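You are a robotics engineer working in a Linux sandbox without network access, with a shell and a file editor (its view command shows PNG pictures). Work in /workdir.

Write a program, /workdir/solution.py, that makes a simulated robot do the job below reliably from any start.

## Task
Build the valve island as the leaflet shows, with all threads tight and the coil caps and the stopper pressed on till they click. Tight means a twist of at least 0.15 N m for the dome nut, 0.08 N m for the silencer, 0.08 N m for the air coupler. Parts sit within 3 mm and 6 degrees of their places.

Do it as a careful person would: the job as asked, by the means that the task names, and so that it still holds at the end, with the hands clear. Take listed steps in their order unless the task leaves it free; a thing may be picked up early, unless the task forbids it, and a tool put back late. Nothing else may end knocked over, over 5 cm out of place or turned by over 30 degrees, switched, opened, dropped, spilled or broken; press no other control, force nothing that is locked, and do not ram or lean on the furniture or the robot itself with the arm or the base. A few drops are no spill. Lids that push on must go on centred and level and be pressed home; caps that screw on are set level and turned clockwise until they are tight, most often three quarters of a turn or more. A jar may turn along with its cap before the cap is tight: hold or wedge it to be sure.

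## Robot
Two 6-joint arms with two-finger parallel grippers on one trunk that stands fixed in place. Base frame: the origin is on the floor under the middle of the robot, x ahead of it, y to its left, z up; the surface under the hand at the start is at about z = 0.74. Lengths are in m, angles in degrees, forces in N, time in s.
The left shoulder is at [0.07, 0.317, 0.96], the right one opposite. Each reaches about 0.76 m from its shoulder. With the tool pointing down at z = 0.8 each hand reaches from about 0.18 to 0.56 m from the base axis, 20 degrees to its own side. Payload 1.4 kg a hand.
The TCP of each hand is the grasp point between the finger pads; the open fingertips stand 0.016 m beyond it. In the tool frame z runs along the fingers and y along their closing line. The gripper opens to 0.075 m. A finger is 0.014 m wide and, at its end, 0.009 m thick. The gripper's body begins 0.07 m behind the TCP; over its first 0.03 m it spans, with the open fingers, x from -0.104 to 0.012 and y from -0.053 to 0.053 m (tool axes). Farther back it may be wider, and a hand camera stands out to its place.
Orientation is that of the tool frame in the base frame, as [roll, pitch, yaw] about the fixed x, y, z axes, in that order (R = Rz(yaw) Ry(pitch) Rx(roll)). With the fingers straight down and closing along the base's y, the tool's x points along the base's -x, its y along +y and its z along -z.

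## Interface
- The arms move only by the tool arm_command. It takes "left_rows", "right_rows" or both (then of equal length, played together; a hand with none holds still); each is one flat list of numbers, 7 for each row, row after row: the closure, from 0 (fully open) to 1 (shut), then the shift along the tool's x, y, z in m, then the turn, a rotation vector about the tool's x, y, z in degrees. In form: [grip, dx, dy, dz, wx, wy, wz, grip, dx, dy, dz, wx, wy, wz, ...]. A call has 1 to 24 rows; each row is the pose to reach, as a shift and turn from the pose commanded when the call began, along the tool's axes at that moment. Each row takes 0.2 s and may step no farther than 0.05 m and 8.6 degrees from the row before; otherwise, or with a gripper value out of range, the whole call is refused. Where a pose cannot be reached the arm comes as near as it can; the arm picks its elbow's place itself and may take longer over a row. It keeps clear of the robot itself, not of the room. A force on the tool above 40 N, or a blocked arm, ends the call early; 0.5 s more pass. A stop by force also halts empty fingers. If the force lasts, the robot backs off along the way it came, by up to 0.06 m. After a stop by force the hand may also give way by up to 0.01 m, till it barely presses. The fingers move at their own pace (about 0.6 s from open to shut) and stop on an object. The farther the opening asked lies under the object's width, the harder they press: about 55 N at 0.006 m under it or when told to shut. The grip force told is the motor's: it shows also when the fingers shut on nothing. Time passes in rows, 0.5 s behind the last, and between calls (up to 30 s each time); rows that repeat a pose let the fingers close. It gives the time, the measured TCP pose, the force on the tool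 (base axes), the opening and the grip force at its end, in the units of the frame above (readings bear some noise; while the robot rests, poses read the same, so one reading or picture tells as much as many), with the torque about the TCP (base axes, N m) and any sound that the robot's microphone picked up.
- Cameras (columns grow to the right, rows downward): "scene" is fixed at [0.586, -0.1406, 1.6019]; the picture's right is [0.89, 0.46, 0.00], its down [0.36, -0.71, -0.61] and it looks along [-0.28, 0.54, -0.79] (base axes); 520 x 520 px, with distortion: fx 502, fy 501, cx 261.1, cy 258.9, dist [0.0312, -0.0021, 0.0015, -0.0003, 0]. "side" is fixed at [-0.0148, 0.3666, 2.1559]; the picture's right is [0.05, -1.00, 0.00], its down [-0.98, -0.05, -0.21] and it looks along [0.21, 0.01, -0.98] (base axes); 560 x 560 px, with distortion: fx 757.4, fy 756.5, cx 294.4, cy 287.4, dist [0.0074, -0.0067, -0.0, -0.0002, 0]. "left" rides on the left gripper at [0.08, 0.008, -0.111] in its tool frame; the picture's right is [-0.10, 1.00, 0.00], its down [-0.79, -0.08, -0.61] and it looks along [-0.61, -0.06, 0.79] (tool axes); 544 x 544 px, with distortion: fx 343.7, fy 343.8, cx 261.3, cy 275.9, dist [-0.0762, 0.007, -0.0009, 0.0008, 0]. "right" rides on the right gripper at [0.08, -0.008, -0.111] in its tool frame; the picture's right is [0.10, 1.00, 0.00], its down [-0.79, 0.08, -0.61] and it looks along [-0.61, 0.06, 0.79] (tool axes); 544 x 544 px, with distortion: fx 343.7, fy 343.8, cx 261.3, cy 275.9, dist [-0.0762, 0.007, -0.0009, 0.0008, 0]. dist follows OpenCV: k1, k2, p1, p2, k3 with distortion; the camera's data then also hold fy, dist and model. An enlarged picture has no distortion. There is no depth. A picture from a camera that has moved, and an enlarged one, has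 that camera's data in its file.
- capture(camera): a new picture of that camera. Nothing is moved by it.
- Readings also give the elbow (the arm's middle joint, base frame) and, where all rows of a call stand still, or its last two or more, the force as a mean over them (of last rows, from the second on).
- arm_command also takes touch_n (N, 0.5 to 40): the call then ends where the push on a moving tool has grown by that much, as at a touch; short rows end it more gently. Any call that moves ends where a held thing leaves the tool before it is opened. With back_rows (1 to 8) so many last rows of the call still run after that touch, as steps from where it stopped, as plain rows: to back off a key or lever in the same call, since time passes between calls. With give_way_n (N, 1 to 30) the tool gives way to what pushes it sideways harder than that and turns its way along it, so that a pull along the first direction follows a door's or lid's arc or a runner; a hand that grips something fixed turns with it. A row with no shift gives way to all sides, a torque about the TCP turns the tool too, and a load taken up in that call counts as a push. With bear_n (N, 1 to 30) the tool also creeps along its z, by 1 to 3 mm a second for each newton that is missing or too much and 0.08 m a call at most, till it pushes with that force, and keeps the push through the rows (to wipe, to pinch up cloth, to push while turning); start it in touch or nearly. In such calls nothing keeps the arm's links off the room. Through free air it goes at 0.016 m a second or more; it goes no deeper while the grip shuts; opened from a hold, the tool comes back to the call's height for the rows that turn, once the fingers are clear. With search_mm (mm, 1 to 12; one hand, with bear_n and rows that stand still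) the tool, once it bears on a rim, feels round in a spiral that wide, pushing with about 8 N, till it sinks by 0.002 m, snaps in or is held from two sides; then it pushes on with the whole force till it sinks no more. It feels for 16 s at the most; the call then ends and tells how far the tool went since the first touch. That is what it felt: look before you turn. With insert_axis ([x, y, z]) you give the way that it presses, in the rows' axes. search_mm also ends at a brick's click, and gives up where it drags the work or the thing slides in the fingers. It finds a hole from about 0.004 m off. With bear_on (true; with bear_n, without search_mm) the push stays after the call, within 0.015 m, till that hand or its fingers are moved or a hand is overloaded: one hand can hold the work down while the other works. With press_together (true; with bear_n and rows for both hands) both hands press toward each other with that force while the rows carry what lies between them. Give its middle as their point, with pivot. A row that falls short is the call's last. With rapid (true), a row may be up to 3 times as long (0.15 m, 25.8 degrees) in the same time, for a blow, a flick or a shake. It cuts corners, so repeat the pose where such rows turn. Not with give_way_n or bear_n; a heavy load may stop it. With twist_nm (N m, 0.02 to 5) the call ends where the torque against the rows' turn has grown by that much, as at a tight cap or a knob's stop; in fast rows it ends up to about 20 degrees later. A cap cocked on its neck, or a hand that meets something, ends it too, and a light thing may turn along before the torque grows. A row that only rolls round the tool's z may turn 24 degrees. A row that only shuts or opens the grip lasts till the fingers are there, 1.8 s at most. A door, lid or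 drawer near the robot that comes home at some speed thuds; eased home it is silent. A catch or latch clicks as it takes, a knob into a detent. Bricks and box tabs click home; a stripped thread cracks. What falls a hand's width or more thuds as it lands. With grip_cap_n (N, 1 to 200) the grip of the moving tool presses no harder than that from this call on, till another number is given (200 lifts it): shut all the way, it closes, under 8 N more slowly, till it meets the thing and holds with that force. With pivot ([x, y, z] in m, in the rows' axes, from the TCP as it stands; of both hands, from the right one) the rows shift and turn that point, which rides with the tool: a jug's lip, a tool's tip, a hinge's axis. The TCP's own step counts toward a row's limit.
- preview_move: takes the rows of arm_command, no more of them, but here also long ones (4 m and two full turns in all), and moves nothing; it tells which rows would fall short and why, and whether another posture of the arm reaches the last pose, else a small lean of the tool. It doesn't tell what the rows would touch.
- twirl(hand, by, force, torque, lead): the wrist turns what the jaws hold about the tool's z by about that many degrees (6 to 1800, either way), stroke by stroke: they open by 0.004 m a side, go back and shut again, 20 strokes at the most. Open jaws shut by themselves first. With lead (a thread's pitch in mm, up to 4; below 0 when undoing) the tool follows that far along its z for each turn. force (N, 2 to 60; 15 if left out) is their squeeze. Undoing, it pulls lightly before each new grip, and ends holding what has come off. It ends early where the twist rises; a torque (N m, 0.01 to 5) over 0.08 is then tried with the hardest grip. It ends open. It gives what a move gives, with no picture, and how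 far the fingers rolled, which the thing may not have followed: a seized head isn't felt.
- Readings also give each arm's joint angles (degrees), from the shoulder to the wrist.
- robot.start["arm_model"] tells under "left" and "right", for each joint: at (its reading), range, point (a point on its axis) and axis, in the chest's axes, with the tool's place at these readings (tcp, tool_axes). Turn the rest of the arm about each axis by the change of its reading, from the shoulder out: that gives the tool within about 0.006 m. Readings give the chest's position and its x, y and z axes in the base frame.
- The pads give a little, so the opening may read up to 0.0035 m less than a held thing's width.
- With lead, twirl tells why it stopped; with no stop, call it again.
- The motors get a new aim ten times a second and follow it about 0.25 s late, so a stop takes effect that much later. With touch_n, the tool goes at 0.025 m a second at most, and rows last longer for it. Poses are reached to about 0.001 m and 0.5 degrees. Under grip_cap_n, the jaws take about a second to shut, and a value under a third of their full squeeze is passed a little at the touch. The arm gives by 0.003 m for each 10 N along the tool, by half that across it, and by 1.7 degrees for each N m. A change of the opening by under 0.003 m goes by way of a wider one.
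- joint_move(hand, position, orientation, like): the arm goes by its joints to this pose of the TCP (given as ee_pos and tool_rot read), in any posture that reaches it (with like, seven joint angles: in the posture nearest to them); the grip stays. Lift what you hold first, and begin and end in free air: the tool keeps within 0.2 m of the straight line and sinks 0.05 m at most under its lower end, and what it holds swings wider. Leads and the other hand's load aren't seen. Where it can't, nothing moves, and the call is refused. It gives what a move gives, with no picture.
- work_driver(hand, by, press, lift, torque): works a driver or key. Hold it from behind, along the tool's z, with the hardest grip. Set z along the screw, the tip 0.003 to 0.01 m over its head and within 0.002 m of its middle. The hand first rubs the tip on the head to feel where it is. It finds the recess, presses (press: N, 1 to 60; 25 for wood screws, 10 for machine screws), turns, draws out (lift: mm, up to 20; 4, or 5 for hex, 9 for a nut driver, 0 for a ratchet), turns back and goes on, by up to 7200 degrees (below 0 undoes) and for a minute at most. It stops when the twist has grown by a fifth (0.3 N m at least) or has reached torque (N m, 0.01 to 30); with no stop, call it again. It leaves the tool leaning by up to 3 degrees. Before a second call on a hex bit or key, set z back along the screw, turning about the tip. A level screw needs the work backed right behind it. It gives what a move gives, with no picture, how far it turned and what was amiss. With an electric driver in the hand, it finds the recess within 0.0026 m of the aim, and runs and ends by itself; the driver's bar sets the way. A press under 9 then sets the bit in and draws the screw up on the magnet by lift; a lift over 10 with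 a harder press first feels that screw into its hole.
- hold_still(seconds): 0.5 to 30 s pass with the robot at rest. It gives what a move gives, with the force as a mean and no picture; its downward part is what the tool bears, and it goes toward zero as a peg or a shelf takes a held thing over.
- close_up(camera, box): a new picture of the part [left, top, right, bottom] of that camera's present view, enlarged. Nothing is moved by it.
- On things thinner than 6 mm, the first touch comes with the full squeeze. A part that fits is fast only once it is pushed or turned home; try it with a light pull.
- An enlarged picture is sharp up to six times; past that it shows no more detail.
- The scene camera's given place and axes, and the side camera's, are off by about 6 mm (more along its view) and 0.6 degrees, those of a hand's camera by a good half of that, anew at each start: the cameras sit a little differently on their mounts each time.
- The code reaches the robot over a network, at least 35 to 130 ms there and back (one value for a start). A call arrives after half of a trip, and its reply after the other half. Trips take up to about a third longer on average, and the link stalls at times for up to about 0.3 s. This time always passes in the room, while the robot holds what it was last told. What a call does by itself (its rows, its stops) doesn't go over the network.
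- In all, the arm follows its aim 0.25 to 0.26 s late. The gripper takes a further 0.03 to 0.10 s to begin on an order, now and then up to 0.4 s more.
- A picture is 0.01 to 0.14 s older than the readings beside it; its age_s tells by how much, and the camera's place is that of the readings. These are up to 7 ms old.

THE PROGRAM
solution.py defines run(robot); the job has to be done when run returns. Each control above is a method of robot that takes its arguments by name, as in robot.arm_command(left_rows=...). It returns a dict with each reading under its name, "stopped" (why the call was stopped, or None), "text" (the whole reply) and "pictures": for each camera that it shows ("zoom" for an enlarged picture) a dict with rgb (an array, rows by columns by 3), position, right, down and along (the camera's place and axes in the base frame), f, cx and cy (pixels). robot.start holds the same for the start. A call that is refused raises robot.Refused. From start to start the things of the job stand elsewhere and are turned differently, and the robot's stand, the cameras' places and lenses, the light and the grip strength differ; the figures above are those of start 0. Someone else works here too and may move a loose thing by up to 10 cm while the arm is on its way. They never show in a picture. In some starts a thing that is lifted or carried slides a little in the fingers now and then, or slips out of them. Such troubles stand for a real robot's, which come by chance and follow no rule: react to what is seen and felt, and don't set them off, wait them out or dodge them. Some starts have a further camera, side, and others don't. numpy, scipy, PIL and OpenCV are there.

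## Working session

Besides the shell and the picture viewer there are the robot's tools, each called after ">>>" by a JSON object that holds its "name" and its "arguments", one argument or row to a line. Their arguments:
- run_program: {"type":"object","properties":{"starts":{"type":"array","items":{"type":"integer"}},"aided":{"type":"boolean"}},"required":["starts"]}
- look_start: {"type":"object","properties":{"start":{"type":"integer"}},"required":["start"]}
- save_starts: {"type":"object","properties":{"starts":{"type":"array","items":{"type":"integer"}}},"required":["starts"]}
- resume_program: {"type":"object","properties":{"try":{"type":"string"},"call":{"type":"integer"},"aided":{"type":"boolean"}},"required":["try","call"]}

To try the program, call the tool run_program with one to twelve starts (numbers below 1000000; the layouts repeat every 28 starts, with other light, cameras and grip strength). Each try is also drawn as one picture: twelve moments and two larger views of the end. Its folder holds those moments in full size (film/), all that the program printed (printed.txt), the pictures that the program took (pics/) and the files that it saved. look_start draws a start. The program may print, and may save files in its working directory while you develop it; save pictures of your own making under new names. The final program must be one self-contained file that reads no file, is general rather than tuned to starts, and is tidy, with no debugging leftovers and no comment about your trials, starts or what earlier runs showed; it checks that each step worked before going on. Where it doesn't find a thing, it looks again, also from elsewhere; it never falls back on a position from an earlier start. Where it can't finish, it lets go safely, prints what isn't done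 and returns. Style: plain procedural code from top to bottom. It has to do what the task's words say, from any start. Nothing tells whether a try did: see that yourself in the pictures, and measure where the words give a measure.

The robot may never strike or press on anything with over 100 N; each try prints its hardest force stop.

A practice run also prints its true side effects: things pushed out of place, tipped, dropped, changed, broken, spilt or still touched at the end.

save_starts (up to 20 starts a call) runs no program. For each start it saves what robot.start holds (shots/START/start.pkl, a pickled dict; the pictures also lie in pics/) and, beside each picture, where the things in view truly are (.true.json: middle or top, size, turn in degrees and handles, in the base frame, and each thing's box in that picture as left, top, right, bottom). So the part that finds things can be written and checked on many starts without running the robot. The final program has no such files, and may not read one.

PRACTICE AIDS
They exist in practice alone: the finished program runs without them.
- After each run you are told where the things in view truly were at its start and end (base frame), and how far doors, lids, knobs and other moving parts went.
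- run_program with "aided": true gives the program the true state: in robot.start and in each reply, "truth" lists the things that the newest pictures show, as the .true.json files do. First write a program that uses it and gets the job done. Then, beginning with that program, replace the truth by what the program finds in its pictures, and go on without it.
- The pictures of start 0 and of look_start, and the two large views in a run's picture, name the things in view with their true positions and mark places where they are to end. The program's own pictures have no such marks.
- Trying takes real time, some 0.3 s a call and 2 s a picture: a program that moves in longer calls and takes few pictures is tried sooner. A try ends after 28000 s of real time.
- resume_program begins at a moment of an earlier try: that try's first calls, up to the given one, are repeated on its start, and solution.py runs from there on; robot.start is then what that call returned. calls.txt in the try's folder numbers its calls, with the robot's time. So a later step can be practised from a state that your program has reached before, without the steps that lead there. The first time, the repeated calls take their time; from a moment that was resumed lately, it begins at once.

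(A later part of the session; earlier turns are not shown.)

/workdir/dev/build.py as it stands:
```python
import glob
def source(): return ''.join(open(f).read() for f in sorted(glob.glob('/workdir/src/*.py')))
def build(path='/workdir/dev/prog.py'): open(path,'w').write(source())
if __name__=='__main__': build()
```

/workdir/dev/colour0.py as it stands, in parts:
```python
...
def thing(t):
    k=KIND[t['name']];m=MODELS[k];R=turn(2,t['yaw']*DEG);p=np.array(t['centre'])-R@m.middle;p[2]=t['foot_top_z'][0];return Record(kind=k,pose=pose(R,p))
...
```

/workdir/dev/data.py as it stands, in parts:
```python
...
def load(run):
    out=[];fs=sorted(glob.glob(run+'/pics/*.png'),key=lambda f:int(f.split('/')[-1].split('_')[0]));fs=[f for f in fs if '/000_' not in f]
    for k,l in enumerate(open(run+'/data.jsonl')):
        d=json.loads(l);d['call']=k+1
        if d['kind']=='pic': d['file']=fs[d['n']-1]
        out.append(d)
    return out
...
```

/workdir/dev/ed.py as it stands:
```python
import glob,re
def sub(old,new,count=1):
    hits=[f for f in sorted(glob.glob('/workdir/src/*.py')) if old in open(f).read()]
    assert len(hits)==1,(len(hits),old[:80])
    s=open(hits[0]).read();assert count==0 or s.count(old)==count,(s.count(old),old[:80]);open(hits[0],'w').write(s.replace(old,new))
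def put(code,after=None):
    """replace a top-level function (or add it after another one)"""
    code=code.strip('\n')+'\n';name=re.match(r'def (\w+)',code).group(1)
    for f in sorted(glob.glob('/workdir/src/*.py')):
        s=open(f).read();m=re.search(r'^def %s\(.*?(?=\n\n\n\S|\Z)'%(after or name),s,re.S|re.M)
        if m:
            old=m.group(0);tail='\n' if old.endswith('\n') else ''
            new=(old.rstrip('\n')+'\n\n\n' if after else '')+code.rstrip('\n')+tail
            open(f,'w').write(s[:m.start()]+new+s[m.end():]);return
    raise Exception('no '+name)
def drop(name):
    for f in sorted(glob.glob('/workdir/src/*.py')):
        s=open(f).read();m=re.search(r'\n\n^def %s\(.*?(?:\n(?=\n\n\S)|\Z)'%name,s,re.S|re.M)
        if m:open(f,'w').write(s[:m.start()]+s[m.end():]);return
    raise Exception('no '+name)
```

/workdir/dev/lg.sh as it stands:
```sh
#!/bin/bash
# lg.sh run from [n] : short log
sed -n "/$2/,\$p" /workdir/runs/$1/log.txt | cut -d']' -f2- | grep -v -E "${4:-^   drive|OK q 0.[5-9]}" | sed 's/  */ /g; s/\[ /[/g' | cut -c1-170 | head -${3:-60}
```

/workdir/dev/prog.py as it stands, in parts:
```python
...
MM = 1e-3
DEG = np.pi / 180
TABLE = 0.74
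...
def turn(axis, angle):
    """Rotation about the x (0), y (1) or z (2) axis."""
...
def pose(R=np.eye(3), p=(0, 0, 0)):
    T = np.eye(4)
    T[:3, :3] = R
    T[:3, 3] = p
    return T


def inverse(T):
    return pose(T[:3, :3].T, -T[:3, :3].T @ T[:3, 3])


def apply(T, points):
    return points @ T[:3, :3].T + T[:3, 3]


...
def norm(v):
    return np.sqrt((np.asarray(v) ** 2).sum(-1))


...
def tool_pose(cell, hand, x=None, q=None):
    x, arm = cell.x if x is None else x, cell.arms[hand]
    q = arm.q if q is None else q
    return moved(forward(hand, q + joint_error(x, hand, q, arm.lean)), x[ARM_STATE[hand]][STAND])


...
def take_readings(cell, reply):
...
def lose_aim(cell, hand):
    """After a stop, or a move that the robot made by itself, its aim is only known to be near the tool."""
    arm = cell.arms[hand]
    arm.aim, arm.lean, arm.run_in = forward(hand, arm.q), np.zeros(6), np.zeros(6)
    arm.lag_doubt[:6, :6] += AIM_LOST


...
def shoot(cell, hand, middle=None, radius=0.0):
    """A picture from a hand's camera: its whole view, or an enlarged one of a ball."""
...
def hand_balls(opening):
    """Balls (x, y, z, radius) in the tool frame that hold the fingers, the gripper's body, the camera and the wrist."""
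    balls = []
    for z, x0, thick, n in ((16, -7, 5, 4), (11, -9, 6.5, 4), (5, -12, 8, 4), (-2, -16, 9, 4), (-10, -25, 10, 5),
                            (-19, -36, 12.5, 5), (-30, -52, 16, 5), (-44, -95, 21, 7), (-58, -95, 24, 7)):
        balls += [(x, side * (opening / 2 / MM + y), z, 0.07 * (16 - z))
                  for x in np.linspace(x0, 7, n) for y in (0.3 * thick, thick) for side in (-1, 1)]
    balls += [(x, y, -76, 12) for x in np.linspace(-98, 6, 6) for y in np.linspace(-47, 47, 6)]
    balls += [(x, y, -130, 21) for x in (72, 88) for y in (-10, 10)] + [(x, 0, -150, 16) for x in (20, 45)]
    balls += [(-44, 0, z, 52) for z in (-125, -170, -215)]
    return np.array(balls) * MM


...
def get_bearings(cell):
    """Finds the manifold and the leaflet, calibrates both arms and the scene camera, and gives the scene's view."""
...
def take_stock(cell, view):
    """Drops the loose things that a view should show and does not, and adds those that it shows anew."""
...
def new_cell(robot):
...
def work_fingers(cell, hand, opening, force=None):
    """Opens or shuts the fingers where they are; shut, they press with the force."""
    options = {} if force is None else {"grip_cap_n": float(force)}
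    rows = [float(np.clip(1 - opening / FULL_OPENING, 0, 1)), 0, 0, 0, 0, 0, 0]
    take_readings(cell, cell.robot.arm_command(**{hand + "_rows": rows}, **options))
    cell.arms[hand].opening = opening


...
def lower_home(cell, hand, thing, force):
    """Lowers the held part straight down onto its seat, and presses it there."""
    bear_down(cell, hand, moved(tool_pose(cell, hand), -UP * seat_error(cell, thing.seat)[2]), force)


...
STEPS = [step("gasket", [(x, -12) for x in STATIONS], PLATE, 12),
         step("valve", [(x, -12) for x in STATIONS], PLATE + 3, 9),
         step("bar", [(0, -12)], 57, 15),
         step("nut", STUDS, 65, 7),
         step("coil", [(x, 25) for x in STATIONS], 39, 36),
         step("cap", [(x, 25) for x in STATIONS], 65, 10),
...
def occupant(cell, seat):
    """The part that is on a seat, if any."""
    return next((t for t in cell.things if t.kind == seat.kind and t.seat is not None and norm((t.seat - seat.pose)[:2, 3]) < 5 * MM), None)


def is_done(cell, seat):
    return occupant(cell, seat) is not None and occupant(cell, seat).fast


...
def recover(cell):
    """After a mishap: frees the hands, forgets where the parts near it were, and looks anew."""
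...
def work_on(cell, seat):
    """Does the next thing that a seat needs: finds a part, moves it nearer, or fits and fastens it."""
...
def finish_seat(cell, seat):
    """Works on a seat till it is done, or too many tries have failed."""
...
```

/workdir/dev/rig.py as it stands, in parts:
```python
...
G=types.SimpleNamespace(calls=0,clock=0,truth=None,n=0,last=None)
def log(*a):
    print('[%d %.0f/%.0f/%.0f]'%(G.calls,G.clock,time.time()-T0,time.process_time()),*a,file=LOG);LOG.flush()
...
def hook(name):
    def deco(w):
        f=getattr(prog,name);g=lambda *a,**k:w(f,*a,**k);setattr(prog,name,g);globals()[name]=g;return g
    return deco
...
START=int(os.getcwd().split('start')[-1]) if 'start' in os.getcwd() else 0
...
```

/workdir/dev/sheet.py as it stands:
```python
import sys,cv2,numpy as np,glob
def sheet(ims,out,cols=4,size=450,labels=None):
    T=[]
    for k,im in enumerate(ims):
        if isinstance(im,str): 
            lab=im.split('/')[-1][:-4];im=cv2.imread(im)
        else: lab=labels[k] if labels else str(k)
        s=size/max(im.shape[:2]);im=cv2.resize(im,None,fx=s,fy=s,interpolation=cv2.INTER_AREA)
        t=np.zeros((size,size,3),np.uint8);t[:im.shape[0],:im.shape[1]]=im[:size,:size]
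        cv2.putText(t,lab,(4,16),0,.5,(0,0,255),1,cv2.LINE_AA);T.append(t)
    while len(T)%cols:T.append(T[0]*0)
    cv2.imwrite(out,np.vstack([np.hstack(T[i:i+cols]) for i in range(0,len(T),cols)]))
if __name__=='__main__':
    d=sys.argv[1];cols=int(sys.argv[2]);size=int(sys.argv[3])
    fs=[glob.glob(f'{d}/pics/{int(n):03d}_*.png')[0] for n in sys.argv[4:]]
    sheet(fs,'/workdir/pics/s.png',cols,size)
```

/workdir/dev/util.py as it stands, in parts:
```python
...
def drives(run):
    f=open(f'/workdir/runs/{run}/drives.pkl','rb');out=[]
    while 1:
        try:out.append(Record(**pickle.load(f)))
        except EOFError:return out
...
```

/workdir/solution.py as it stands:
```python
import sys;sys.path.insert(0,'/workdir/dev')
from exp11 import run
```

View /workdir/pics/a.png

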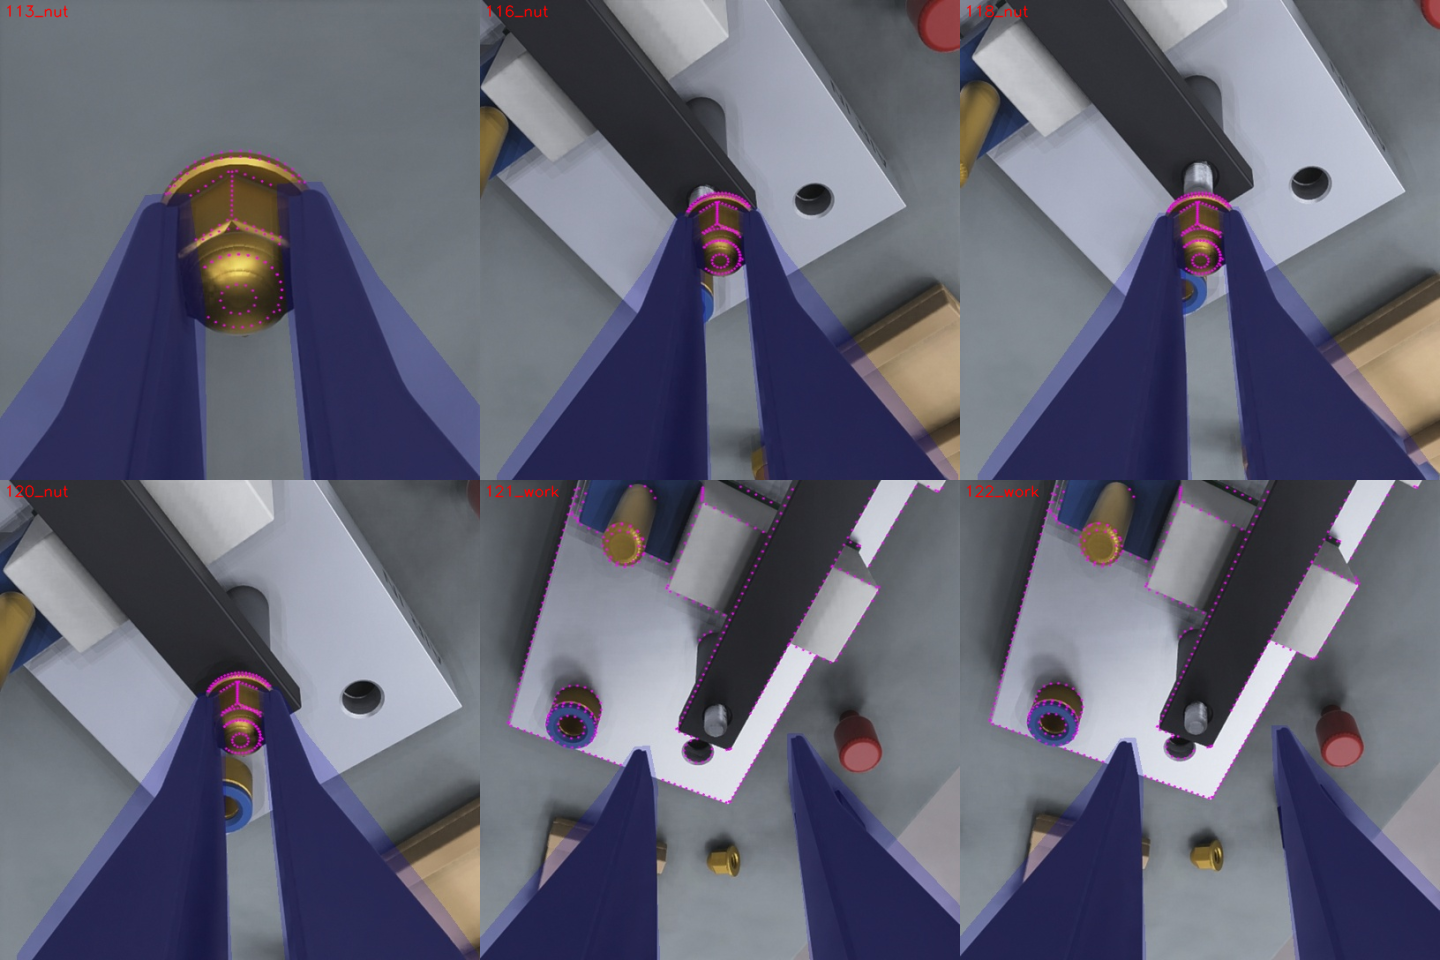

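View /workdir/pics/b.png

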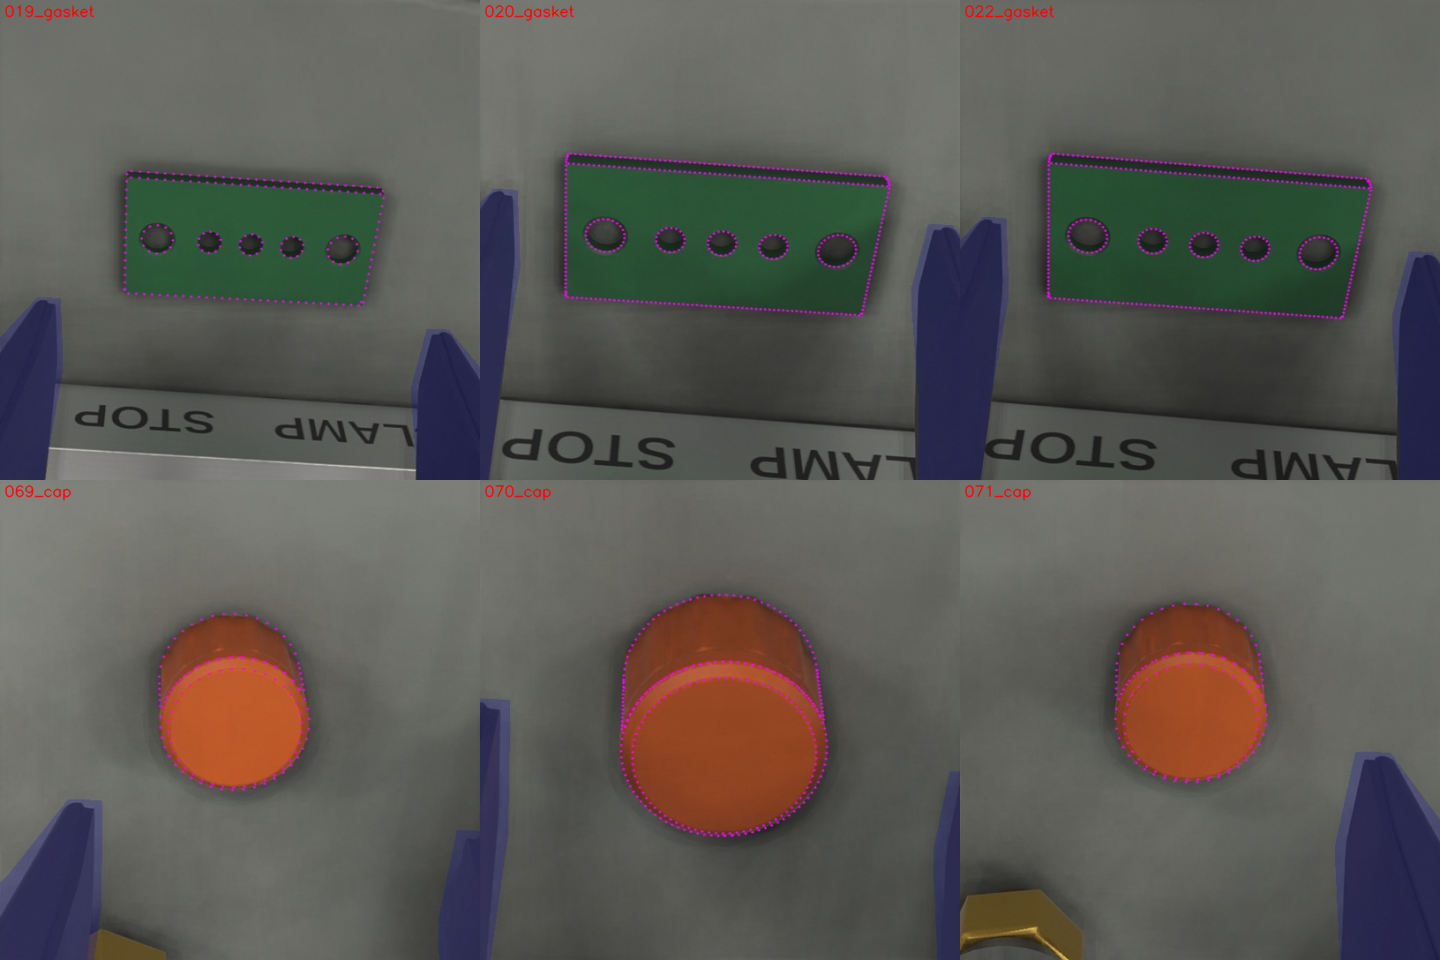

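```bash
cd /workdir; sed -n 1,60p dev/util.py | cut -c1-220; cat > dev/t.py <<'EOF'
import sys;sys.path.insert(0,'/workdir/dev')
from util import *
import glob,pickle
run='025_start3';D=drives(run)
for f in sorted(glob.glob(f'runs/{run}/mishap*.pkl'),key=lambda f:int(f.split('mishap')[1][:-4])):
    c=pickle.load(open(f,'rb'));T=tool_pose(c,'right');M=c.things[0].pose
    print(f,'tool z %.1f'%((T[2,3]-TABLE)/MM),'axis',T[2,:3])
    if c.handled.kind=='gasket':
        for y in (-30,30):
            e=apply(inverse(T)@M,np.array([[-.135,-.042,.024],[.135,-.042,.024]]))/MM;k=(y-e[0,1])/(e[1,1]-e[0,1]);print('   edge',e[0]+k*(e[1]-e[0]))
    else:
        for t in c.things:
            p=apply(inverse(T),t.pose[:3,3])/MM
            if norm(p)<110:print('   ',t.kind,p)
EOF
OMP_NUM_THREADS=1 python dev/t.py
```

```text
import sys,pickle,json,time,glob,os;sys.path.insert(0,'/workdir/dev')
import build;build.build()
from prog import *
import prog
from sheet import sheet
np.set_printoptions(precision=2,suppress=True,linewidth=170)
KIND={'valve manifold':'manifold','valve gasket':'gasket','air valve':'valve','solenoid coil':'coil','clamp bar':'bar','coil cap':'cap','dome nut':'nut','silencer':'silencer','air coupler':'coupler'}
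def tthing(t):
    k=KIND[t['name']];m=MODELS[k];R=turn(2,t['yaw']*DEG);p=np.array(t['centre'])-R@m.middle;p[2]=t['foot_top_z'][0];return Record(kind=k,pose=pose(R,p),tilt=t['tilt'],centre=np.array(t['centre']),seat=None)
def truth(k):
    out={}
    for f in glob.glob(f'/workdir/shots/{k%28}/pics/*.true.json'):
        for t in json.load(open(f))['things']:
            if t['name'] in KIND:out[tuple(t['centre'])]=tthing(t)
    return sorted(out.values(),key=lambda t:t.kind!='manifold')
def overlay(v,things,k=1,text=True):
    im=cv2.resize(v.rgb[:,:,::-1],None,fx=k,fy=k,interpolation=cv2.INTER_CUBIC);u=Record(**vars(v));u.f=v.f*k;u.c=(v.c+.5)*k-.5
    for t in things:
        c=paint(np.zeros(im.shape[:2],np.uint8),u,MODELS[t.kind],t.pose);e=(cv2.dilate(c,np.ones((2,2)))!=cv2.erode(c,np.ones((2,2))));im[e]=(255,0,255)
        if text and e.any():
            p=pixels_of(u,middle_of(t));r=getattr(t,'rating',None);cv2.putText(im,t.kind+('' if r is None else ' %d/%d'%(r.fit*100,r.spill*100)),(int(p[0])+8,int(p[1])-8),0,.5,(0,255,255),1,cv2.LINE_AA)
    return im
def show_edges(v,e,k=1):
    im=cv2.resize(v.rgb[:,:,::-1],None,fx=k,fy=k,interpolation=cv2.INTER_CUBIC)
    for p in e.pixels: cv2.circle(im,tuple(int(round(((x+.5)*k-.5)*16)) for x in p),10,(0,0,255),-1,cv2.LINE_AA,4)
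    return im
sys.modules['prog']=prog
def unpack(u):
    v=Record(**vars(u));v.rgb=cv2.imdecode(u.rgb,1);v.hidden=cv2.imdecode(u.hidden,0);return v
def mload(run,n):
    d=pickle.load(open(f'/workdir/runs/{run}/m/{n:03d}.pkl','rb'));d['view']=unpack(d['view']);return Record(**d)
def fit_image(v,fit,k=1):
    im=cv2.resize(v.rgb[:,:,::-1],None,fx=k,fy=k,interpolation=cv2.INTER_CUBIC)
    if fit is not None:
        for p in project(v,apply(fit.pose,fit.edges.points)):cv2.circle(im,tuple(int(round(((x+.5)*k-.5)*16)) for x in p),11,(255,0,255),-1,cv2.LINE_AA,4)
    return im
def pfile(f):
    p=json.load(open(f[:-3]+'json'));p['rgb']=cv2.imread(f)[:,:,::-1];return view_of(p)
def mosaic(run):
    lens=pfile(f'/workdir/runs/{run}/pics/000_scene.png');tiles=[]
    for f in sorted(glob.glob(f'/workdir/runs/{run}/pics/*.png'),key=lambda f:int(f.split('/')[-1].split('_')[0])):
        if '/000_' in f:continue
        t=pfile(f)
        if norm(t.pose[:3,3]-lens.pose[:3,3])>.01:break
        tiles.append(t)
    v=piece_together(lens,tiles);cell=Record(arms={h:Record(q=FOLDED+[SIDE[h]*PARKED,0,0,0,0,0]) for h in SIDE});hide_robot(cell,v)
    v.table=table_colour(v, table_places(pose(p=on_level(lens, lens.c, TABLE)[0]), (-0.22, 0.22), (-0.22, 0.22), 0.008));return v
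RUNS=sorted(os.path.basename(d) for d in glob.glob('/workdir/runs/01[01]_*'))
def drives(run):
    f=open(f'/workdir/runs/{run}/drives.pkl','rb');out=[]
    while 1:
        try:out.append(Record(**pickle.load(f)))
        except EOFError:return out
import re
def replies(run):
    out={}
    for blk in re.split(r'\n(?=\d+ \w+ \{)','\n'+open(f'/workdir/runs/{run}/texts.txt').read()):
        m=re.match(r'(\d+) (\w+)',blk)
        if m and m.group(2)=='arm_command':
            d={}
runs/025_start3/mishap49.pkl tool z 21.0 axis [-0.01 -0.03 -1.  ]
   edge [-34.33 -30.    -1.75]
   edge [-36.25  30.    -3.81]
runs/025_start3/mishap66.pkl tool z 20.3 axis [-0.01  0.03 -1.  ]
   edge [-34.63 -30.    -4.35]
   edge [-36.55  30.    -2.58]
runs/025_start3/mishap83.pkl tool z 21.2 axis [-0.02 -0.09 -1.  ]
   edge [-34.09 -30.     0.52]
   edge [-36.1   30.    -4.73]
runs/025_start3/mishap100.pkl tool z 20.3 axis [-0.02 -0.03 -1.  ]
   edge [-33.54 -30.    -2.35]
   edge [-35.05  30.    -3.96]
runs/025_start3/mishap117.pkl tool z 20.9 axis [-0.01 -0.02 -1.  ]
   edge [-35.23 -30.    -2.12]
   edge [-36.64  30.    -3.55]
runs/025_start3/mishap202.pkl tool z 29.0 axis [-0.   -0.03 -1.  ]
    silencer [-37.88 -47.67  30.61]
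    cap [ 1.93  7.45 28.96]
    nut [57.01 34.45 27.79]
    nut [-38.76 -11.57  22.67]
runs/025_start3/mishap221.pkl tool z 28.7 axis [ 0.02 -0.06 -1.  ]
    silencer [-18.92 -39.07  30.66]
    cap [ 0.08 14.44 28.06]
    nut [31.85 75.52 25.07]
    nut [-35.07  -7.83  21.67]
```

```bash
cd /workdir; cat > dev/t.py <<'EOF'
import sys;sys.path.insert(0,'/workdir/dev')
from ed import *
sub('''    for z, x0, thick, n in ((16, -7, 5, 4), (11, -9, 6.5, 4), (5, -12, 8, 4), (-2, -16, 9, 4), (-10, -25, 10, 5),
                            (-19, -36, 12.5, 5), (-30, -52, 16, 5), (-44, -95, 21, 7), (-58, -95, 24, 7)):
        balls += [(x, side * (opening / 2 / MM + y), z, 0.07 * (16 - z))
                  for x in np.linspace(x0, 7, n) for y in (0.3 * thick, thick) for side in (-1, 1)]
''','''    for z in (16, 12.5, 9, 5, 1, -3, -8, -13, -19, -26, -34, -44, -58):
        heel, thick = np.interp(z, [-44, 16], [-95, -7]), np.interp(z, [-44, -2, 16], [21, 9, 5])
        balls += [(x, side * (opening / 2 / MM + y), z, 0.05 * (16 - z))
                  for x in np.linspace(heel, 7, 4) for y in (0.2 * thick, thick) for side in (-1, 1)]
''')
EOF
python dev/t.py; cat > dev/exp12.py <<'EOF'
from rig import *
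def tell(cell,hand,tag):
    shoot(cell,hand);ts=G.truth;ts=ts['things'] if isinstance(ts,dict) else ts
    M=[t for t in ts if t['name']=='valve manifold'];arm=cell.arms[hand]
    if not M:log(tag,'no manifold');return
    M=M[0];R=turn(2,M['yaw']*DEG)
    for t in ts:
        if t['name']=='dome nut':
            p=R.T@(np.array(t['centre'])-M['centre'])/MM
            if norm(p[:2])<140 and t['foot_top_z'][0]>.75:log(' TRUE',tag,p[:2],'z',(np.array(t['foot_top_z'])-TABLE)/MM,'yaw',t['yaw'],'tilt',t['tilt'],'man',M['centre'][:2],M['yaw'],'F',arm.force,'M',arm.moment,'toolz %.1f'%((tool_pose(cell,hand)[2,3]-TABLE)/MM))
@hook('enter')
def _(f,cell,plan,*a):
    f(cell,plan,*a)
    if plan.thing.kind=='nut':
        tell(cell,plan.hand,'entered');log(G.truth if START==1 else '')
        if START%2:
            lower_home(cell,plan.hand,plan.thing,3);tell(cell,plan.hand,'pushed')
@hook('turn_held')
def _(f,cell,hand,thing,*a,**k):
    r=f(cell,hand,thing,*a,**k);tell(cell,hand,'turned');return r
@hook('work_fingers')
def _(f,cell,hand,*a,**k):
    r=f(cell,hand,*a,**k)
    if cell.handled.kind=='nut':tell(cell,hand,'fingers')
    return r
@hook('tighten')
def _(f,cell,hand,thing):
    arm=cell.arms[hand];robot=cell.robot
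    for F in (20,55):
        work_fingers(cell,hand,0,F)
        for j in range(5):
            take_readings(cell,robot.arm_command(**{hand+'_rows':[1.,0,0,0,0,0,2.]*3}));tell(cell,hand,'more %d q6 %.1f w %.1f'%(F,arm.q[5]/DEG,arm.width/MM))
    take_readings(cell,robot.arm_command(**{hand+'_rows':[1.,0,0,0,0,0,-4]*3}));log('  back','q6 %.1f'%(arm.q[5]/DEG),'M',arm.moment);lose_aim(cell,hand)
    thing.fast=True
@guarded
def run(robot):
    cell=new_cell(robot);take_stock(cell,get_bearings(cell))
    try:finish_seat(cell,STEPS[2][0])
    except RuntimeError:pass
    for s in STEPS[3]:
        for k in range(3):
            try:
                if not is_done(cell,s):work_on(cell,s)
            except RuntimeError:
                if occupant(cell,s):occupant(cell,s).seat=None
                recover(cell)
EOF
echo "import sys;sys.path.insert(0,'/workdir/dev')
from exp12 import run" > solution.py
```

```text
(no output)
```

>>> {"name": "run_program", "arguments": {
  "starts": [1,7,16,24],
  "aided": true
}}

```text
start 1: the program ran to its end; ended at 885 s after 655 calls; force stops 0; side effects: none; picture: runs/026_start1/film.png
truly, at the start (base frame, m): valve manifold middle [0.463, -0.036, 0.776], turned -96.0 degrees; valve gasket middle [0.493, 0.27, 0.741], turned -92.0 degrees; air valve middle [0.38, 0.202, 0.764], turned 52.0 degrees; solenoid coil middle [0.397, -0.227, 0.753], turned 6.0 degrees; valve gasket middle [0.452, 0.368, 0.741], turned -45.0 degrees; air valve middle [0.571, 0.083, 0.764], turned 125.0 degrees; solenoid coil middle [0.61, -0.443, 0.753], turned -176.0 degrees; valve gasket middle [0.687, 0.209, 0.741], turned 58.0 degrees; air valve middle [0.567, 0.183, 0.764], turned 44.0 degrees; solenoid coil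 middle [0.572, -0.156, 0.753], turned -115.0 degrees; clamp bar middle [0.552, -0.296, 0.744], turned 57.0 degrees; coil cap middle [0.444, -0.339, 0.747], turned -103.0 degrees; coil cap middle [0.453, -0.262, 0.747], turned 71.0 degrees; coil cap middle [0.547, -0.22, 0.747], turned 31.0 degrees; dome nut middle [0.706, 0.123, 0.746], turned 134.0 degrees; dome nut middle [0.349, -0.059, 0.746], turned 23.0 degrees
truly, at the end (base frame, m): valve manifold middle [0.452, -0.025, 0.776], turned -97.0 degrees; valve gasket middle [0.493, 0.27, 0.741], turned -92.0 degrees; air valve middle [0.38, 0.202, 0.764], turned 52.0 degrees; solenoid coil middle [0.397, -0.227, 0.753], turned 6.0 degrees; valve gasket middle [0.452, 0.368, 0.741], turned -45.0 degrees; air valve middle [0.571, 0.083, 0.764], turned 125.0 degrees; solenoid coil middle [0.61, -0.443, 0.753], turned -176.0 degrees; valve gasket middle [0.687, 0.209, 0.741], turned 58.0 degrees; air valve middle [0.567, 0.183, 0.764], turned 44.0 degrees; solenoid coil middle [0.572, -0.156, 0.753], turned -115.0 degrees; clamp bar middle [0.44, -0.023, 0.8], turned 83.0 degrees; coil cap middle [0.444, -0.339, 0.747], turned -103.0 degrees; coil cap middle [0.453, -0.262, 0.747], turned 71.0 degrees; coil cap middle [0.547, -0.22, 0.747], turned 31.0 degrees; dome nut middle [0.706, 0.123, 0.746], turned 134.0 degrees; dome nut middle [0.431, -0.104, 0.813], turned 69.0 degrees
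bar: the bar does not sit right
bar: the bar does not go onto its seat

start 7: the program ran to its end; ended at 732 s after 506 calls; force stops 0; side effects: none; picture: runs/026_start7/film.png
truly, at the start (base frame, m): valve manifold middle [0.356, 0.414, 0.776], turned -87.0 degrees; valve gasket middle [0.619, 0.52, 0.741], turned -146.0 degrees; air valve middle [0.494, 0.656, 0.764], turned 130.0 degrees; solenoid coil middle [0.269, 0.465, 0.753], turned 76.0 degrees; valve gasket middle [0.535, 0.431, 0.741], turned 5.0 degrees; air valve middle [0.269, 0.559, 0.764], turned 4.0 degrees; solenoid coil middle [0.405, 0.067, 0.753], turned -159.0 degrees; valve gasket middle [0.54, 0.755, 0.741], turned 144.0 degrees; air valve middle [0.529, 0.57, 0.764], turned 135.0 degrees; solenoid coil middle [0.268, 0.308, 0.753], turned -16.0 degrees; clamp bar middle [0.475, 0.41, 0.758], turned -90.0 degrees; coil cap middle [0.268, 0.015, 0.747], turned -43.0 degrees; coil cap middle [0.358, 0.093, 0.747], turned 87.0 degrees; coil cap middle [0.486, 0.291, 0.747], turned -110.0 degrees; dome nut middle [0.275, 0.097, 0.746], turned -51.0 degrees; dome nut middle [0.515, 0.501, 0.746], turned 156.0 degrees
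truly, at the end (base frame, m): valve manifold middle [0.358, 0.414, 0.776], turned -87.0 degrees; valve gasket middle [0.619, 0.52, 0.741], turned -146.0 degrees; air valve middle [0.494, 0.656, 0.764], turned 130.0 degrees; solenoid coil middle [0.269, 0.465, 0.753], turned 76.0 degrees; valve gasket middle [0.535, 0.431, 0.741], turned 5.0 degrees; air valve middle [0.269, 0.559, 0.764], turned 4.0 degrees; solenoid coil middle [0.405, 0.067, 0.753], turned -159.0 degrees; valve gasket middle [0.54, 0.755, 0.741], turned 144.0 degrees; air valve middle [0.529, 0.57, 0.764], turned 135.0 degrees; solenoid coil middle [0.268, 0.308, 0.753], turned -16.0 degrees; clamp bar middle [0.346, 0.396, 0.772], turned -95.0 degrees; coil cap middle [0.268, 0.015, 0.747], turned -43.0 degrees; coil cap middle [0.358, 0.093, 0.747], turned 87.0 degrees; coil cap middle [0.486, 0.291, 0.747], turned -110.0 degrees; dome nut middle [0.35, 0.333, 0.811], turned 13.0 degrees; dome nut middle [0.515, 0.501, 0.746], turned 156.0 degrees
bar: the bar does not sit right
bar: the bar does not sit right
bar: the bar does not sit right
bar: the bar does not sit right

start 16: the program ran to its end; ended at 840 s after 552 calls; force stops 0; side effects: none; picture: runs/026_start16/film.png
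truly, at the start (base frame, m): valve manifold middle [0.355, 0.35, 0.776], turned -90.0 degrees; valve gasket middle [0.486, 0.623, 0.741], turned 66.0 degrees; air valve middle [0.372, 0.737, 0.764], turned 96.0 degrees; solenoid coil middle [0.432, 0.143, 0.753], turned 166.0 degrees; valve gasket middle [0.62, 0.537, 0.741], turned 98.0 degrees; air valve middle [0.265, 0.523, 0.764], turned 28.0 degrees; solenoid coil middle [0.36, 0.156, 0.753], turned 72.0 degrees; valve gasket middle [0.495, 0.473, 0.741], turned 156.0 degrees; air valve middle [0.462, 0.546, 0.764], turned 110.0 degrees; solenoid coil middle [0.258, 0.307, 0.753], turned -86.0 degrees; clamp bar middle [0.608, 0.226, 0.744], turned 85.0 degrees; coil cap middle [0.282, -0.078, 0.747], turned -63.0 degrees; coil cap middle [0.365, 0.076, 0.747], turned 25.0 degrees; coil cap middle [0.487, 0.055, 0.747], turned 128.0 degrees; dome nut middle [0.638, 0.25, 0.746], turned 151.0 degrees; dome nut middle [0.426, 0.347, 0.746], turned 58.0 degrees
truly, at the end (base frame, m): valve manifold middle [0.355, 0.35, 0.776], turned -91.0 degrees; valve gasket middle [0.486, 0.623, 0.741], turned 66.0 degrees; air valve middle [0.372, 0.737, 0.764], turned 96.0 degrees; solenoid coil middle [0.432, 0.143, 0.753], turned 166.0 degrees; valve gasket middle [0.62, 0.537, 0.741], turned 98.0 degrees; air valve middle [0.265, 0.523, 0.764], turned 28.0 degrees; solenoid coil middle [0.36, 0.156, 0.753], turned 72.0 degrees; valve gasket middle [0.495, 0.473, 0.741], turned 156.0 degrees; air valve middle [0.462, 0.546, 0.764], turned 110.0 degrees; solenoid coil middle [0.258, 0.307, 0.753], turned -86.0 degrees; clamp bar middle [0.608, 0.226, 0.744], turned 85.0 degrees; coil cap middle [0.282, -0.078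, 0.747], turned -63.0 degrees; coil cap middle [0.365, 0.076, 0.747], turned 25.0 degrees; coil cap middle [0.487, 0.055, 0.747], turned 128.0 degrees; dome nut middle [0.342, 0.27, 0.811], turned 176.0 degrees; dome nut middle [0.344, 0.43, 0.811], turned 102.0 degrees
bar: no grasp is open on a bar
bar: no grasp is open on a bar
bar: no grasp is open on a bar
bar: no grasp is open on a bar
bar: no grasp is open on a bar
bar: no grasp is open on a bar
bar: no grasp is open on a bar
bar: no grasp is open on a bar
bar: no grasp is open on a bar
bar: no grasp is open on a bar
bar: no grasp is open on a bar
bar: no grasp is open on a bar

start 24: the program ran to its end; ended at 805 s after 486 calls; force stops 0; side effects: none; picture: runs/026_start24/film.png
truly, at the start (base frame, m): valve manifold middle [0.361, 0.357, 0.776], turned -89.0 degrees; valve gasket middle [0.38, 0.531, 0.741], turned 81.0 degrees; air valve middle [0.483, 0.692, 0.764], turned 18.0 degrees; solenoid coil middle [0.259, 0.499, 0.753], turned 61.0 degrees; valve gasket middle [0.462, 0.484, 0.741], turned -73.0 degrees; air valve middle [0.493, 0.574, 0.764], turned 39.0 degrees; solenoid coil middle [0.443, 0.092, 0.753], turned 119.0 degrees; valve gasket middle [0.354, 0.742, 0.741], turned -104.0 degrees; air valve middle [0.654, 0.415, 0.764], turned 162.0 degrees; solenoid coil middle [0.41, 0.169, 0.753], turned -164.0 degrees; clamp bar middle [0.329, 0.633, 0.75], turned 7.0 degrees; coil cap middle [0.28, 0.211, 0.747], turned -160.0 degrees; coil cap middle [0.467, 0.012, 0.747], turned 76.0 degrees; coil cap middle [0.289, 0.029, 0.747], turned 169.0 degrees; dome nut middle [0.508, 0.184, 0.746], turned -71.0 degrees; dome nut middle [0.303, 0.167, 0.746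], turned 45.0 degrees
truly, at the end (base frame, m): valve manifold middle [0.362, 0.356, 0.776], turned -88.0 degrees; valve gasket middle [0.38, 0.531, 0.741], turned 81.0 degrees; air valve middle [0.483, 0.692, 0.764], turned 18.0 degrees; solenoid coil middle [0.259, 0.499, 0.753], turned 61.0 degrees; valve gasket middle [0.462, 0.484, 0.741], turned -73.0 degrees; air valve middle [0.493, 0.574, 0.764], turned 39.0 degrees; solenoid coil middle [0.443, 0.092, 0.753], turned 119.0 degrees; valve gasket middle [0.354, 0.742, 0.741], turned -104.0 degrees; air valve middle [0.654, 0.415, 0.764], turned 162.0 degrees; solenoid coil middle [0.41, 0.169, 0.753], turned -164.0 degrees; clamp bar middle [0.35, 0.356, 0.8], turned 91.0 degrees; coil cap middle [0.28, 0.211, 0.747], turned -160.0 degrees; coil cap middle [0.467, 0.012, 0.747], turned 76.0 degrees; coil cap middle [0.289, 0.029, 0.747], turned 169.0 degrees; dome nut middle [0.348, 0.436, 0.817], turned -98.0 degrees; dome nut middle [0.353, 0.276, 0.811], turned -14.0 degrees
bar: the bar does not sit right
bar: no grasp is open on a bar
bar: no grasp is open on a bar
bar: no grasp is open on a bar
bar: no grasp is open on a bar
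```

```bash
cd /workdir; for s in 1 24; do echo == $s; dev/lg.sh 026_start$s 'WORK nut' 50 '^   drive|OK q 0.[5-9]|  seat|STOCK'; done
```

```text
== 1
 WORK nut [-80. -12.]
 plan nut left cost 2.7 site [0. 0. 5.5] tilt 0 nut [346. -56. -0.] up [-0. 0. 1.]
 shut nut from 33.7 to 9.4 (10.0) site in tool [-0.13 -0.53 13.87]
 MISHAP RuntimeError('the nut does not go onto its seat') in ['enter']
 WORK nut [-80. -12.]
 plan nut left cost 2.9 site [0. 0. 5.5] tilt 0 nut [389. 63. -0.] up [0. 0. 1.]
 shut nut from 31.2 to 9.1 (10.0) site in tool [0.86 0.5 12.53]
 MISHAP RuntimeError('the nut does not go onto its seat') in ['enter']
 WORK nut [-80. -12.]
 plan nut left cost 2.0 site [0. 0. 5.5] tilt 0 nut [420. 301. -0.] up [-0. 0. 1.]
 shut nut from 34.3 to 9.3 (10.0) site in tool [1.13 -0.21 14.48]
 MISHAP RuntimeError('the nut does not go onto its seat') in ['enter']
 WORK nut [80. -12.]
 plan nut left cost 4.5 site [0. 0. 5.5] tilt 25 nut [417. 302. -0.] up [0. 0. 1.]
 shut nut from 34.2 to 8.9 (10.0) site in tool [3.84 -0. 15.36]
 measure 281 work FAIL q 0.27 sup 143 strain -1.0 moved [0. 0. 0.] [0. 0. 0.]
 measure 282 work FAIL q 0.31 sup 169 strain -1.0 moved [0. 0. 0.] [0. 0. 0.]
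 ENTERED nut tries 3 off [0.12 0.47 6.23] [0.17 0.05 0.08] F [-3. 3.7 3.1] M [0. 0.01 0.03] w 8.9
 TRUE entered [80.66 -11.63] z [71. 84.] yaw 68.0 tilt 0 man [0.452, -0.025] -96.0 F [-3. 3.7 3.1] M [0. 0.01 0.03] toolz 90.8
 [{'name': 'valve manifold', 'centre': [0.452, -0.025, 0.776], 'size': [0.27, 0.084, 0.072], 'yaw': -96.0, 'tilt': 0, 'foot_top_z': [0.74, 0.812]}, {'name': 'valve gasket
 TRUE pushed [80.66 -11.63] z [71. 84.] yaw 68.0 tilt 0 man [0.452, -0.025] -96.0 F [-2. 2. 7.] M [0.01 0.08 0.06] toolz 89.7
 turned 50 total 50 False off [1.19 0.53 6.03] [-0.04 -0.13] F [-2.2 1.6 2.7] M [0. 0.01 0.04] w 8.9
 TRUE turned [80.66 -11.63] z [71. 83.] yaw 19.0 tilt 0 man [0.452, -0.025] -96.0 F [-2.2 1.6 2.7] M [0. 0.01 0.04] toolz 90.6
 TRUE fingers [80.66 -11.63] z [71. 83.] yaw 19.0 tilt 0 man [0.452, -0.025] -96.0 F [-1.17 0.94 1.26] M [0.02 -0.02 0. ] toolz 86.0
 stroke right angle 150 tilt 0 manifold [-9.6 -3.34 -0.27]
 TRUE fingers [80.66 -11.63] z [71. 83.] yaw 19.0 tilt 0 man [0.452, -0.025] -96.0 F [-0.34 -0.43 0.81] M [0.01 -0.02 0.02] toolz 84.4
 shut nut from 34.3 to 13.2 (10.0) site in tool [0.09 -0.49 14.55]
 turned 150 total 200 False off [2.9 -1.35 -1.92] [0.8 -0.66] F [1.2 1.1 -0.2] M [-0.05 0. 0.03] w 13.3
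 TRUE turned [80.66 -11.63] z [70. 83.] yaw -130.0 tilt 0 man [0.452, -0.025] -96.0 F [1.2 1.1 -0.2] M [-0.05 0. 0.03] toolz 82.5
 TRUE fingers [80.66 -11.63] z [70. 83.] yaw -130.0 tilt 0 man [0.452, -0.025] -96.0 F [1.92 0.9 -0.25] M [-0.04 0.03 0.03] toolz 82.4
 stroke right angle 120 tilt 0 manifold [-10.39 -3.81 0.09]
 TRUE fingers [80.66 -11.63] z [70. 83.] yaw -130.0 tilt 0 man [0.452, -0.025] -96.0 F [-0.29 -0.38 0.81] M [0.04 0.03 0.03] toolz 82.4
 shut nut from 33.9 to 13.2 (10.0) site in tool [0.65 0.09 13.7 ]
 turned 120 total 320 False off [1.16 0.03 -1.15] [0.29 -0.11] F [1.3 0.9 0.1] M [0.01 -0.02 0.03] w 13.2
 TRUE turned [80.66 -11.63] z [70. 83.] yaw 111.0 tilt 0 man [0.452, -0.025] -96.0 F [1.3 0.9 0.1] M [0.01 -0.02 0.03] toolz 81.2
 TRUE fingers [80.66 -11.63] z [70. 83.] yaw 111.0 tilt 0 man [0.452, -0.025] -96.0 F [2.46 1.16 -0.17] M [0.01 0. 0.04] toolz 80.9
 stroke right angle 120 tilt 0 manifold [-9.28 -4.56 -0.06]
 TRUE fingers [80.76 -12.63] z [70. 83.] yaw 111.0 tilt 0 man [0.452, -0.025] -96.0 F [-0.4 -0.4 0.62] M [0.01 0.03 0.03] toolz 82.8
 shut nut from 34.0 to 13.2 (10.0) site in tool [1.37 1.3 14.95]
 turned 120 total 440 False off [-0.04 -0.42 -1.64] [0.02 -0.16] F [2.4 1.2 -0.8] M [-0.07 0.01 0.06] w 13.2
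 TRUE turned [80.66 -11.63] z [70. 82.] yaw -7.0 tilt 0 man [0.452, -0.025] -96.0 F [2.4 1.2 -0.8] M [-0.07 0.01 0.06] toolz 81.2
 TRUE fingers [80.66 -11.63] z [70. 82.] yaw -7.0 tilt 0 man [0.452, -0.025] -96.0 F [2.05 1.22 -0.19] M [-0.05 0.02 0.03] toolz 80.8
 stroke right angle 120 tilt 0 manifold [-8.86 -4.79 -0.08]
 TRUE fingers [80.76 -12.63] z [70. 82.] yaw -7.0 tilt 0 man [0.452, -0.025] -96.0 F [0.21 -0.11 1.29] M [0.02 0.02 -0.01] toolz 83.9
 shut nut from 33.9 to 13.2 (10.0) site in tool [0.53 0.96 15.17]
 turned 120 total 560 False off [-0.34 -0.75 -1.51] [0.1 -0. ] F [2.8 0.2 0.3] M [-0.02 0.02 0.01] w 13.1
 TRUE turned [80.76 -12.63] z [69. 82.] yaw -125.0 tilt 0 man [0.452, -0.025] -96.0 F [2.8 0.2 0.3] M [-0.02 0.02 0.01] toolz 82.4
 TRUE fingers [80.76 -12.63] z [69. 82.] yaw -125.0 tilt 0 man [0.452, -0.025] -96.0 F [2.2 0.71 0.03] M [-0.02 0.01 -0.02] toolz 82.0
 stroke right angle 120 tilt 0 manifold [-8.62 -4.89 -0.1 ]
 TRUE fingers [80.76 -12.63] z [69. 82.] yaw -125.0 tilt 0 man [0.452, -0.025] -96.0 F [-0.11 -0.24 1.5 ] M [0.04 0. -0.04] toolz 84.2
== 24
 WORK nut [-80. -12.]
 plan nut left cost 1.4 site [0. 0. 5.5] tilt 0 nut [498. 194. -0.] up [-0. -0. 1.]
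 shut nut from 33.7 to 9.1 (10.0) site in tool [1.12 -0.98 12.51]
 MISHAP RuntimeError('the nut does not go onto its seat') in ['enter']
 WORK nut [-80. -12.]
 plan nut left cost 1.3 site [0. 0. 5.5] tilt 0 nut [258. 624. -0.] up [0. 0. 1.]
 shut nut from 28.2 to 9.5 (10.0) site in tool [1.28 0.4 13.72]
 measure 97 work FAIL q 0.11 sup 93 strain -1.0 moved [0. 0. 0.] [0. 0. 0.]
 ENTERED nut tries 1 off [-0.25 0.15 5.27] [0.49 0.67 -0.03] F [-0.7 -0.3 3.6] M [0.02 0.06 0.03] w 9.5
 TRUE entered [-80.23 -12.6 ] z [71. 84.] yaw 31.0 tilt 0 man [0.362, 0.356] -89.0 F [-0.7 -0.3 3.6] M [0.02 0.06 0.03] toolz 88.9
 
 turned 130 total 130 False off [1.49 -0.65 4.09] [0.84 -0.76] F [0.5 -0.5 3. ] M [-0.03 -0.07 0.01] w 9.5
 TRUE turned [-80.23 -12.6 ] z [70. 83.] yaw -98.0 tilt 0 man [0.362, 0.356] -89.0 F [0.5 -0.5 3. ] M [-0.03 -0.07 0.01] toolz 87.7
 TRUE fingers [-80.23 -12.6 ] z [70. 83.] yaw -98.0 tilt 0 man [0.362, 0.356] -89.0 F [0.89 0.41 -0.01] M [0. 0. 0.04] toolz 88.7
 stroke left angle 180 tilt 0 manifold [-1.19 1.8 1.6 ]
 TRUE fingers [-80.23 -12.6 ] z [70. 83.] yaw -98.0 tilt 0 man [0.362, 0.356] -89.0 F [-0.06 0.67 1.75] M [0.01 0.03 -0.24] toolz 74.7
 shut nut from 34.3 to 20.6 (10.0) site in tool [-2.06 -5.89 5.63]
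 MISHAP RuntimeError('the fingers missed the nut') in ['screw_in', 'grip_seated', 'shut_on']
 TRUE fingers [-80.23 -12.6 ] z [70. 83.] yaw -98.0 tilt 0 man [0.362, 0.356] -89.0 F [0.05 0.26 0.94] M [0.04 -0.03 -0.02] toolz 74.4
 WORK nut [-80. -12.]
 plan nut left cost 2.1 site [0. 0. 5.5] tilt 0 nut [309. 477. 24.] up [0. 0. 1.]
 measure 104 nut FAIL q 0.14 sup 26 strain -1.0 moved [0. 0. 0.] [0. 0. 0.]
 WORK nut [80. -12.]
 plan nut left cost 4.0 site [0. 0. 5.5] tilt 0 nut [292. 172. 0.] up [-0. -0. 1.]
 TRUE fingers [-80.23 -12.6 ] z [70. 83.] yaw -98.0 tilt 0 man [0.362, 0.356] -89.0 F [0.15 0.25 1.01] M [-0.01 0.06 -0.02] toolz 21.0
 shut nut from 34.2 to 9.3 (10.0) site in tool [-0.79 -1.17 14.96]
 ENTERED nut tries 1 off [-0.09 0.03 5.39] [1.01 0.07 0.29] F [0.6 0.1 5. ] M [0.04 -0.01 0.01] w 9.3
 TRUE entered [-79.23 -12.62] z [70. 83.] yaw -98.0 tilt 0 man [0.362, 0.357] -89.0 F [0.6 0.1 5. ] M [0.04 -0.01 0.01] toolz 90.2
 TRUE entered [80.81 -11.41] z [71. 84.] yaw -178.0 tilt 0 man [0.362, 0.357] -89.0 F [0.6 0.1 5. ] M [0.04 -0.01 0.01] toolz 90.2
 
 turned 130 total 130 False off [2.56 -1.82 5.38] [1.48 -1.75] F [0.8 -0.6 1.3] M [-0.05 -0.05 -0.03] w 9.2
 TRUE turned [-79.23 -12.62] z [70. 83.] yaw -98.0 tilt 0 man [0.362, 0.357] -89.0 F [0.8 -0.6 1.3] M [-0.05 -0.05 -0.03] toolz 90.1
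 TRUE turned [80.81 -11.41] z [70. 83.] yaw 52.0 tilt 0 man [0.362, 0.357] -89.0 F [0.8 -0.6 1.3] M [-0.05 -0.05 -0.03] toolz 90.1
 TRUE fingers [-79.23 -12.62] z [70. 83.] yaw -98.0 tilt 0 man [0.362, 0.357] -89.0 F [0.9 0.07 -0.12] M [-0.01 -0.02 -0.02] toolz 90.5
 TRUE fingers [80.81 -11.41] z [70. 83.] yaw 52.0 tilt 0 man [0.362, 0.357] -89.0 F [0.9 0.07 -0.12] M [-0.01 -0.02 -0.02] toolz 90.5
 stroke left angle 180 tilt 0 manifold [-1.07 1.89 1.72]
 TRUE fingers [-79.23 -12.62] z [70. 83.] yaw -98.0 tilt 0 man [0.362, 0.357] -89.0 F [-0.58 -0.31 0.77] M [0.05 -0.06 -0.01] toolz 82.6
 TRUE fingers [80.81 -11.41] z [70. 83.] yaw 52.0 tilt 0 man [0.362, 0.357] -89.0 F [-0.58 -0.31 0.77] M [0.05 -0.06 -0.01] toolz 82.6
 shut nut from 34.1 to 13.2 (10.0) site in tool [-0.02 0.09 11.9 ]
 turned 180 total 310 False off [2.08 -1.14 -0.42] [0.38 -2.81] F [2.1 1.6 -4.1] M [-0.01 0.01 0.05] w 13.1
 TRUE turned [-79.23 -12.62] z [70. 83.] yaw -98.0 tilt 0 man [0.362, 0.357] -89.0 F [2.1 1.6 -4.1] M [-0.01 0.01 0.05] toolz 82.2
 TRUE turned [80.81 -11.41] z [70. 83.] yaw -126.0 tilt 0 man [0.362, 0.357] -89.0 F [2.1 1.6 -4.1] M [-0.01 0.01 0.05] toolz 82.2
 TRUE fingers [-79.23 -12.62] z [70. 83.] yaw -98.0 tilt 0 man [0.362, 0.357] -89.0 F [0.93 0.03 -1.18] M [-0.02 -0.01 -0.01] toolz 89.0
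 TRUE fingers [80.81 -11.41] z [70. 83.] yaw -126.0 tilt 0 man [0.362, 0.357] -89.0 F [0.93 0.03 -1.18] M [-0.02 -0.01 -0.01] toolz 89.0
 stroke left angle 180 tilt 0 manifold [-0.21 0.74 1.72]
 TRUE fingers [-79.23 -12.62] z [70. 83.] yaw -98.0 tilt 0 man [0.362, 0.357] -89.0 F [-0.34 -0.29 0.98] M [0.01 0.02 0.01] toolz 83.7
 TRUE fingers [80.81 -11.41] z [70. 83.] yaw -126.0 tilt 0 man [0.362, 0.357] -89.0 F [-0.34 -0.29 0.98] M [0.01 0.02 0.01] toolz 83.7
 shut nut from 34.1 to 13.2 (10.0) site in tool [0.47 1.16 14.07]
 turned 180 total 490 False off [2.54 0.44 -1.24] [-0.15 -0.93] F [2.3 0.7 1.1] M [-0.03 0.06 -0.01] w 13.1
 TRUE turned [-79.23 -12.62] z [70. 83.] yaw -98.0 tilt 0 man [0.362, 0.357] -89.0 F [2.3 0.7 1.1] M [-0.03 0.06 -0.01] toolz 82.4
```

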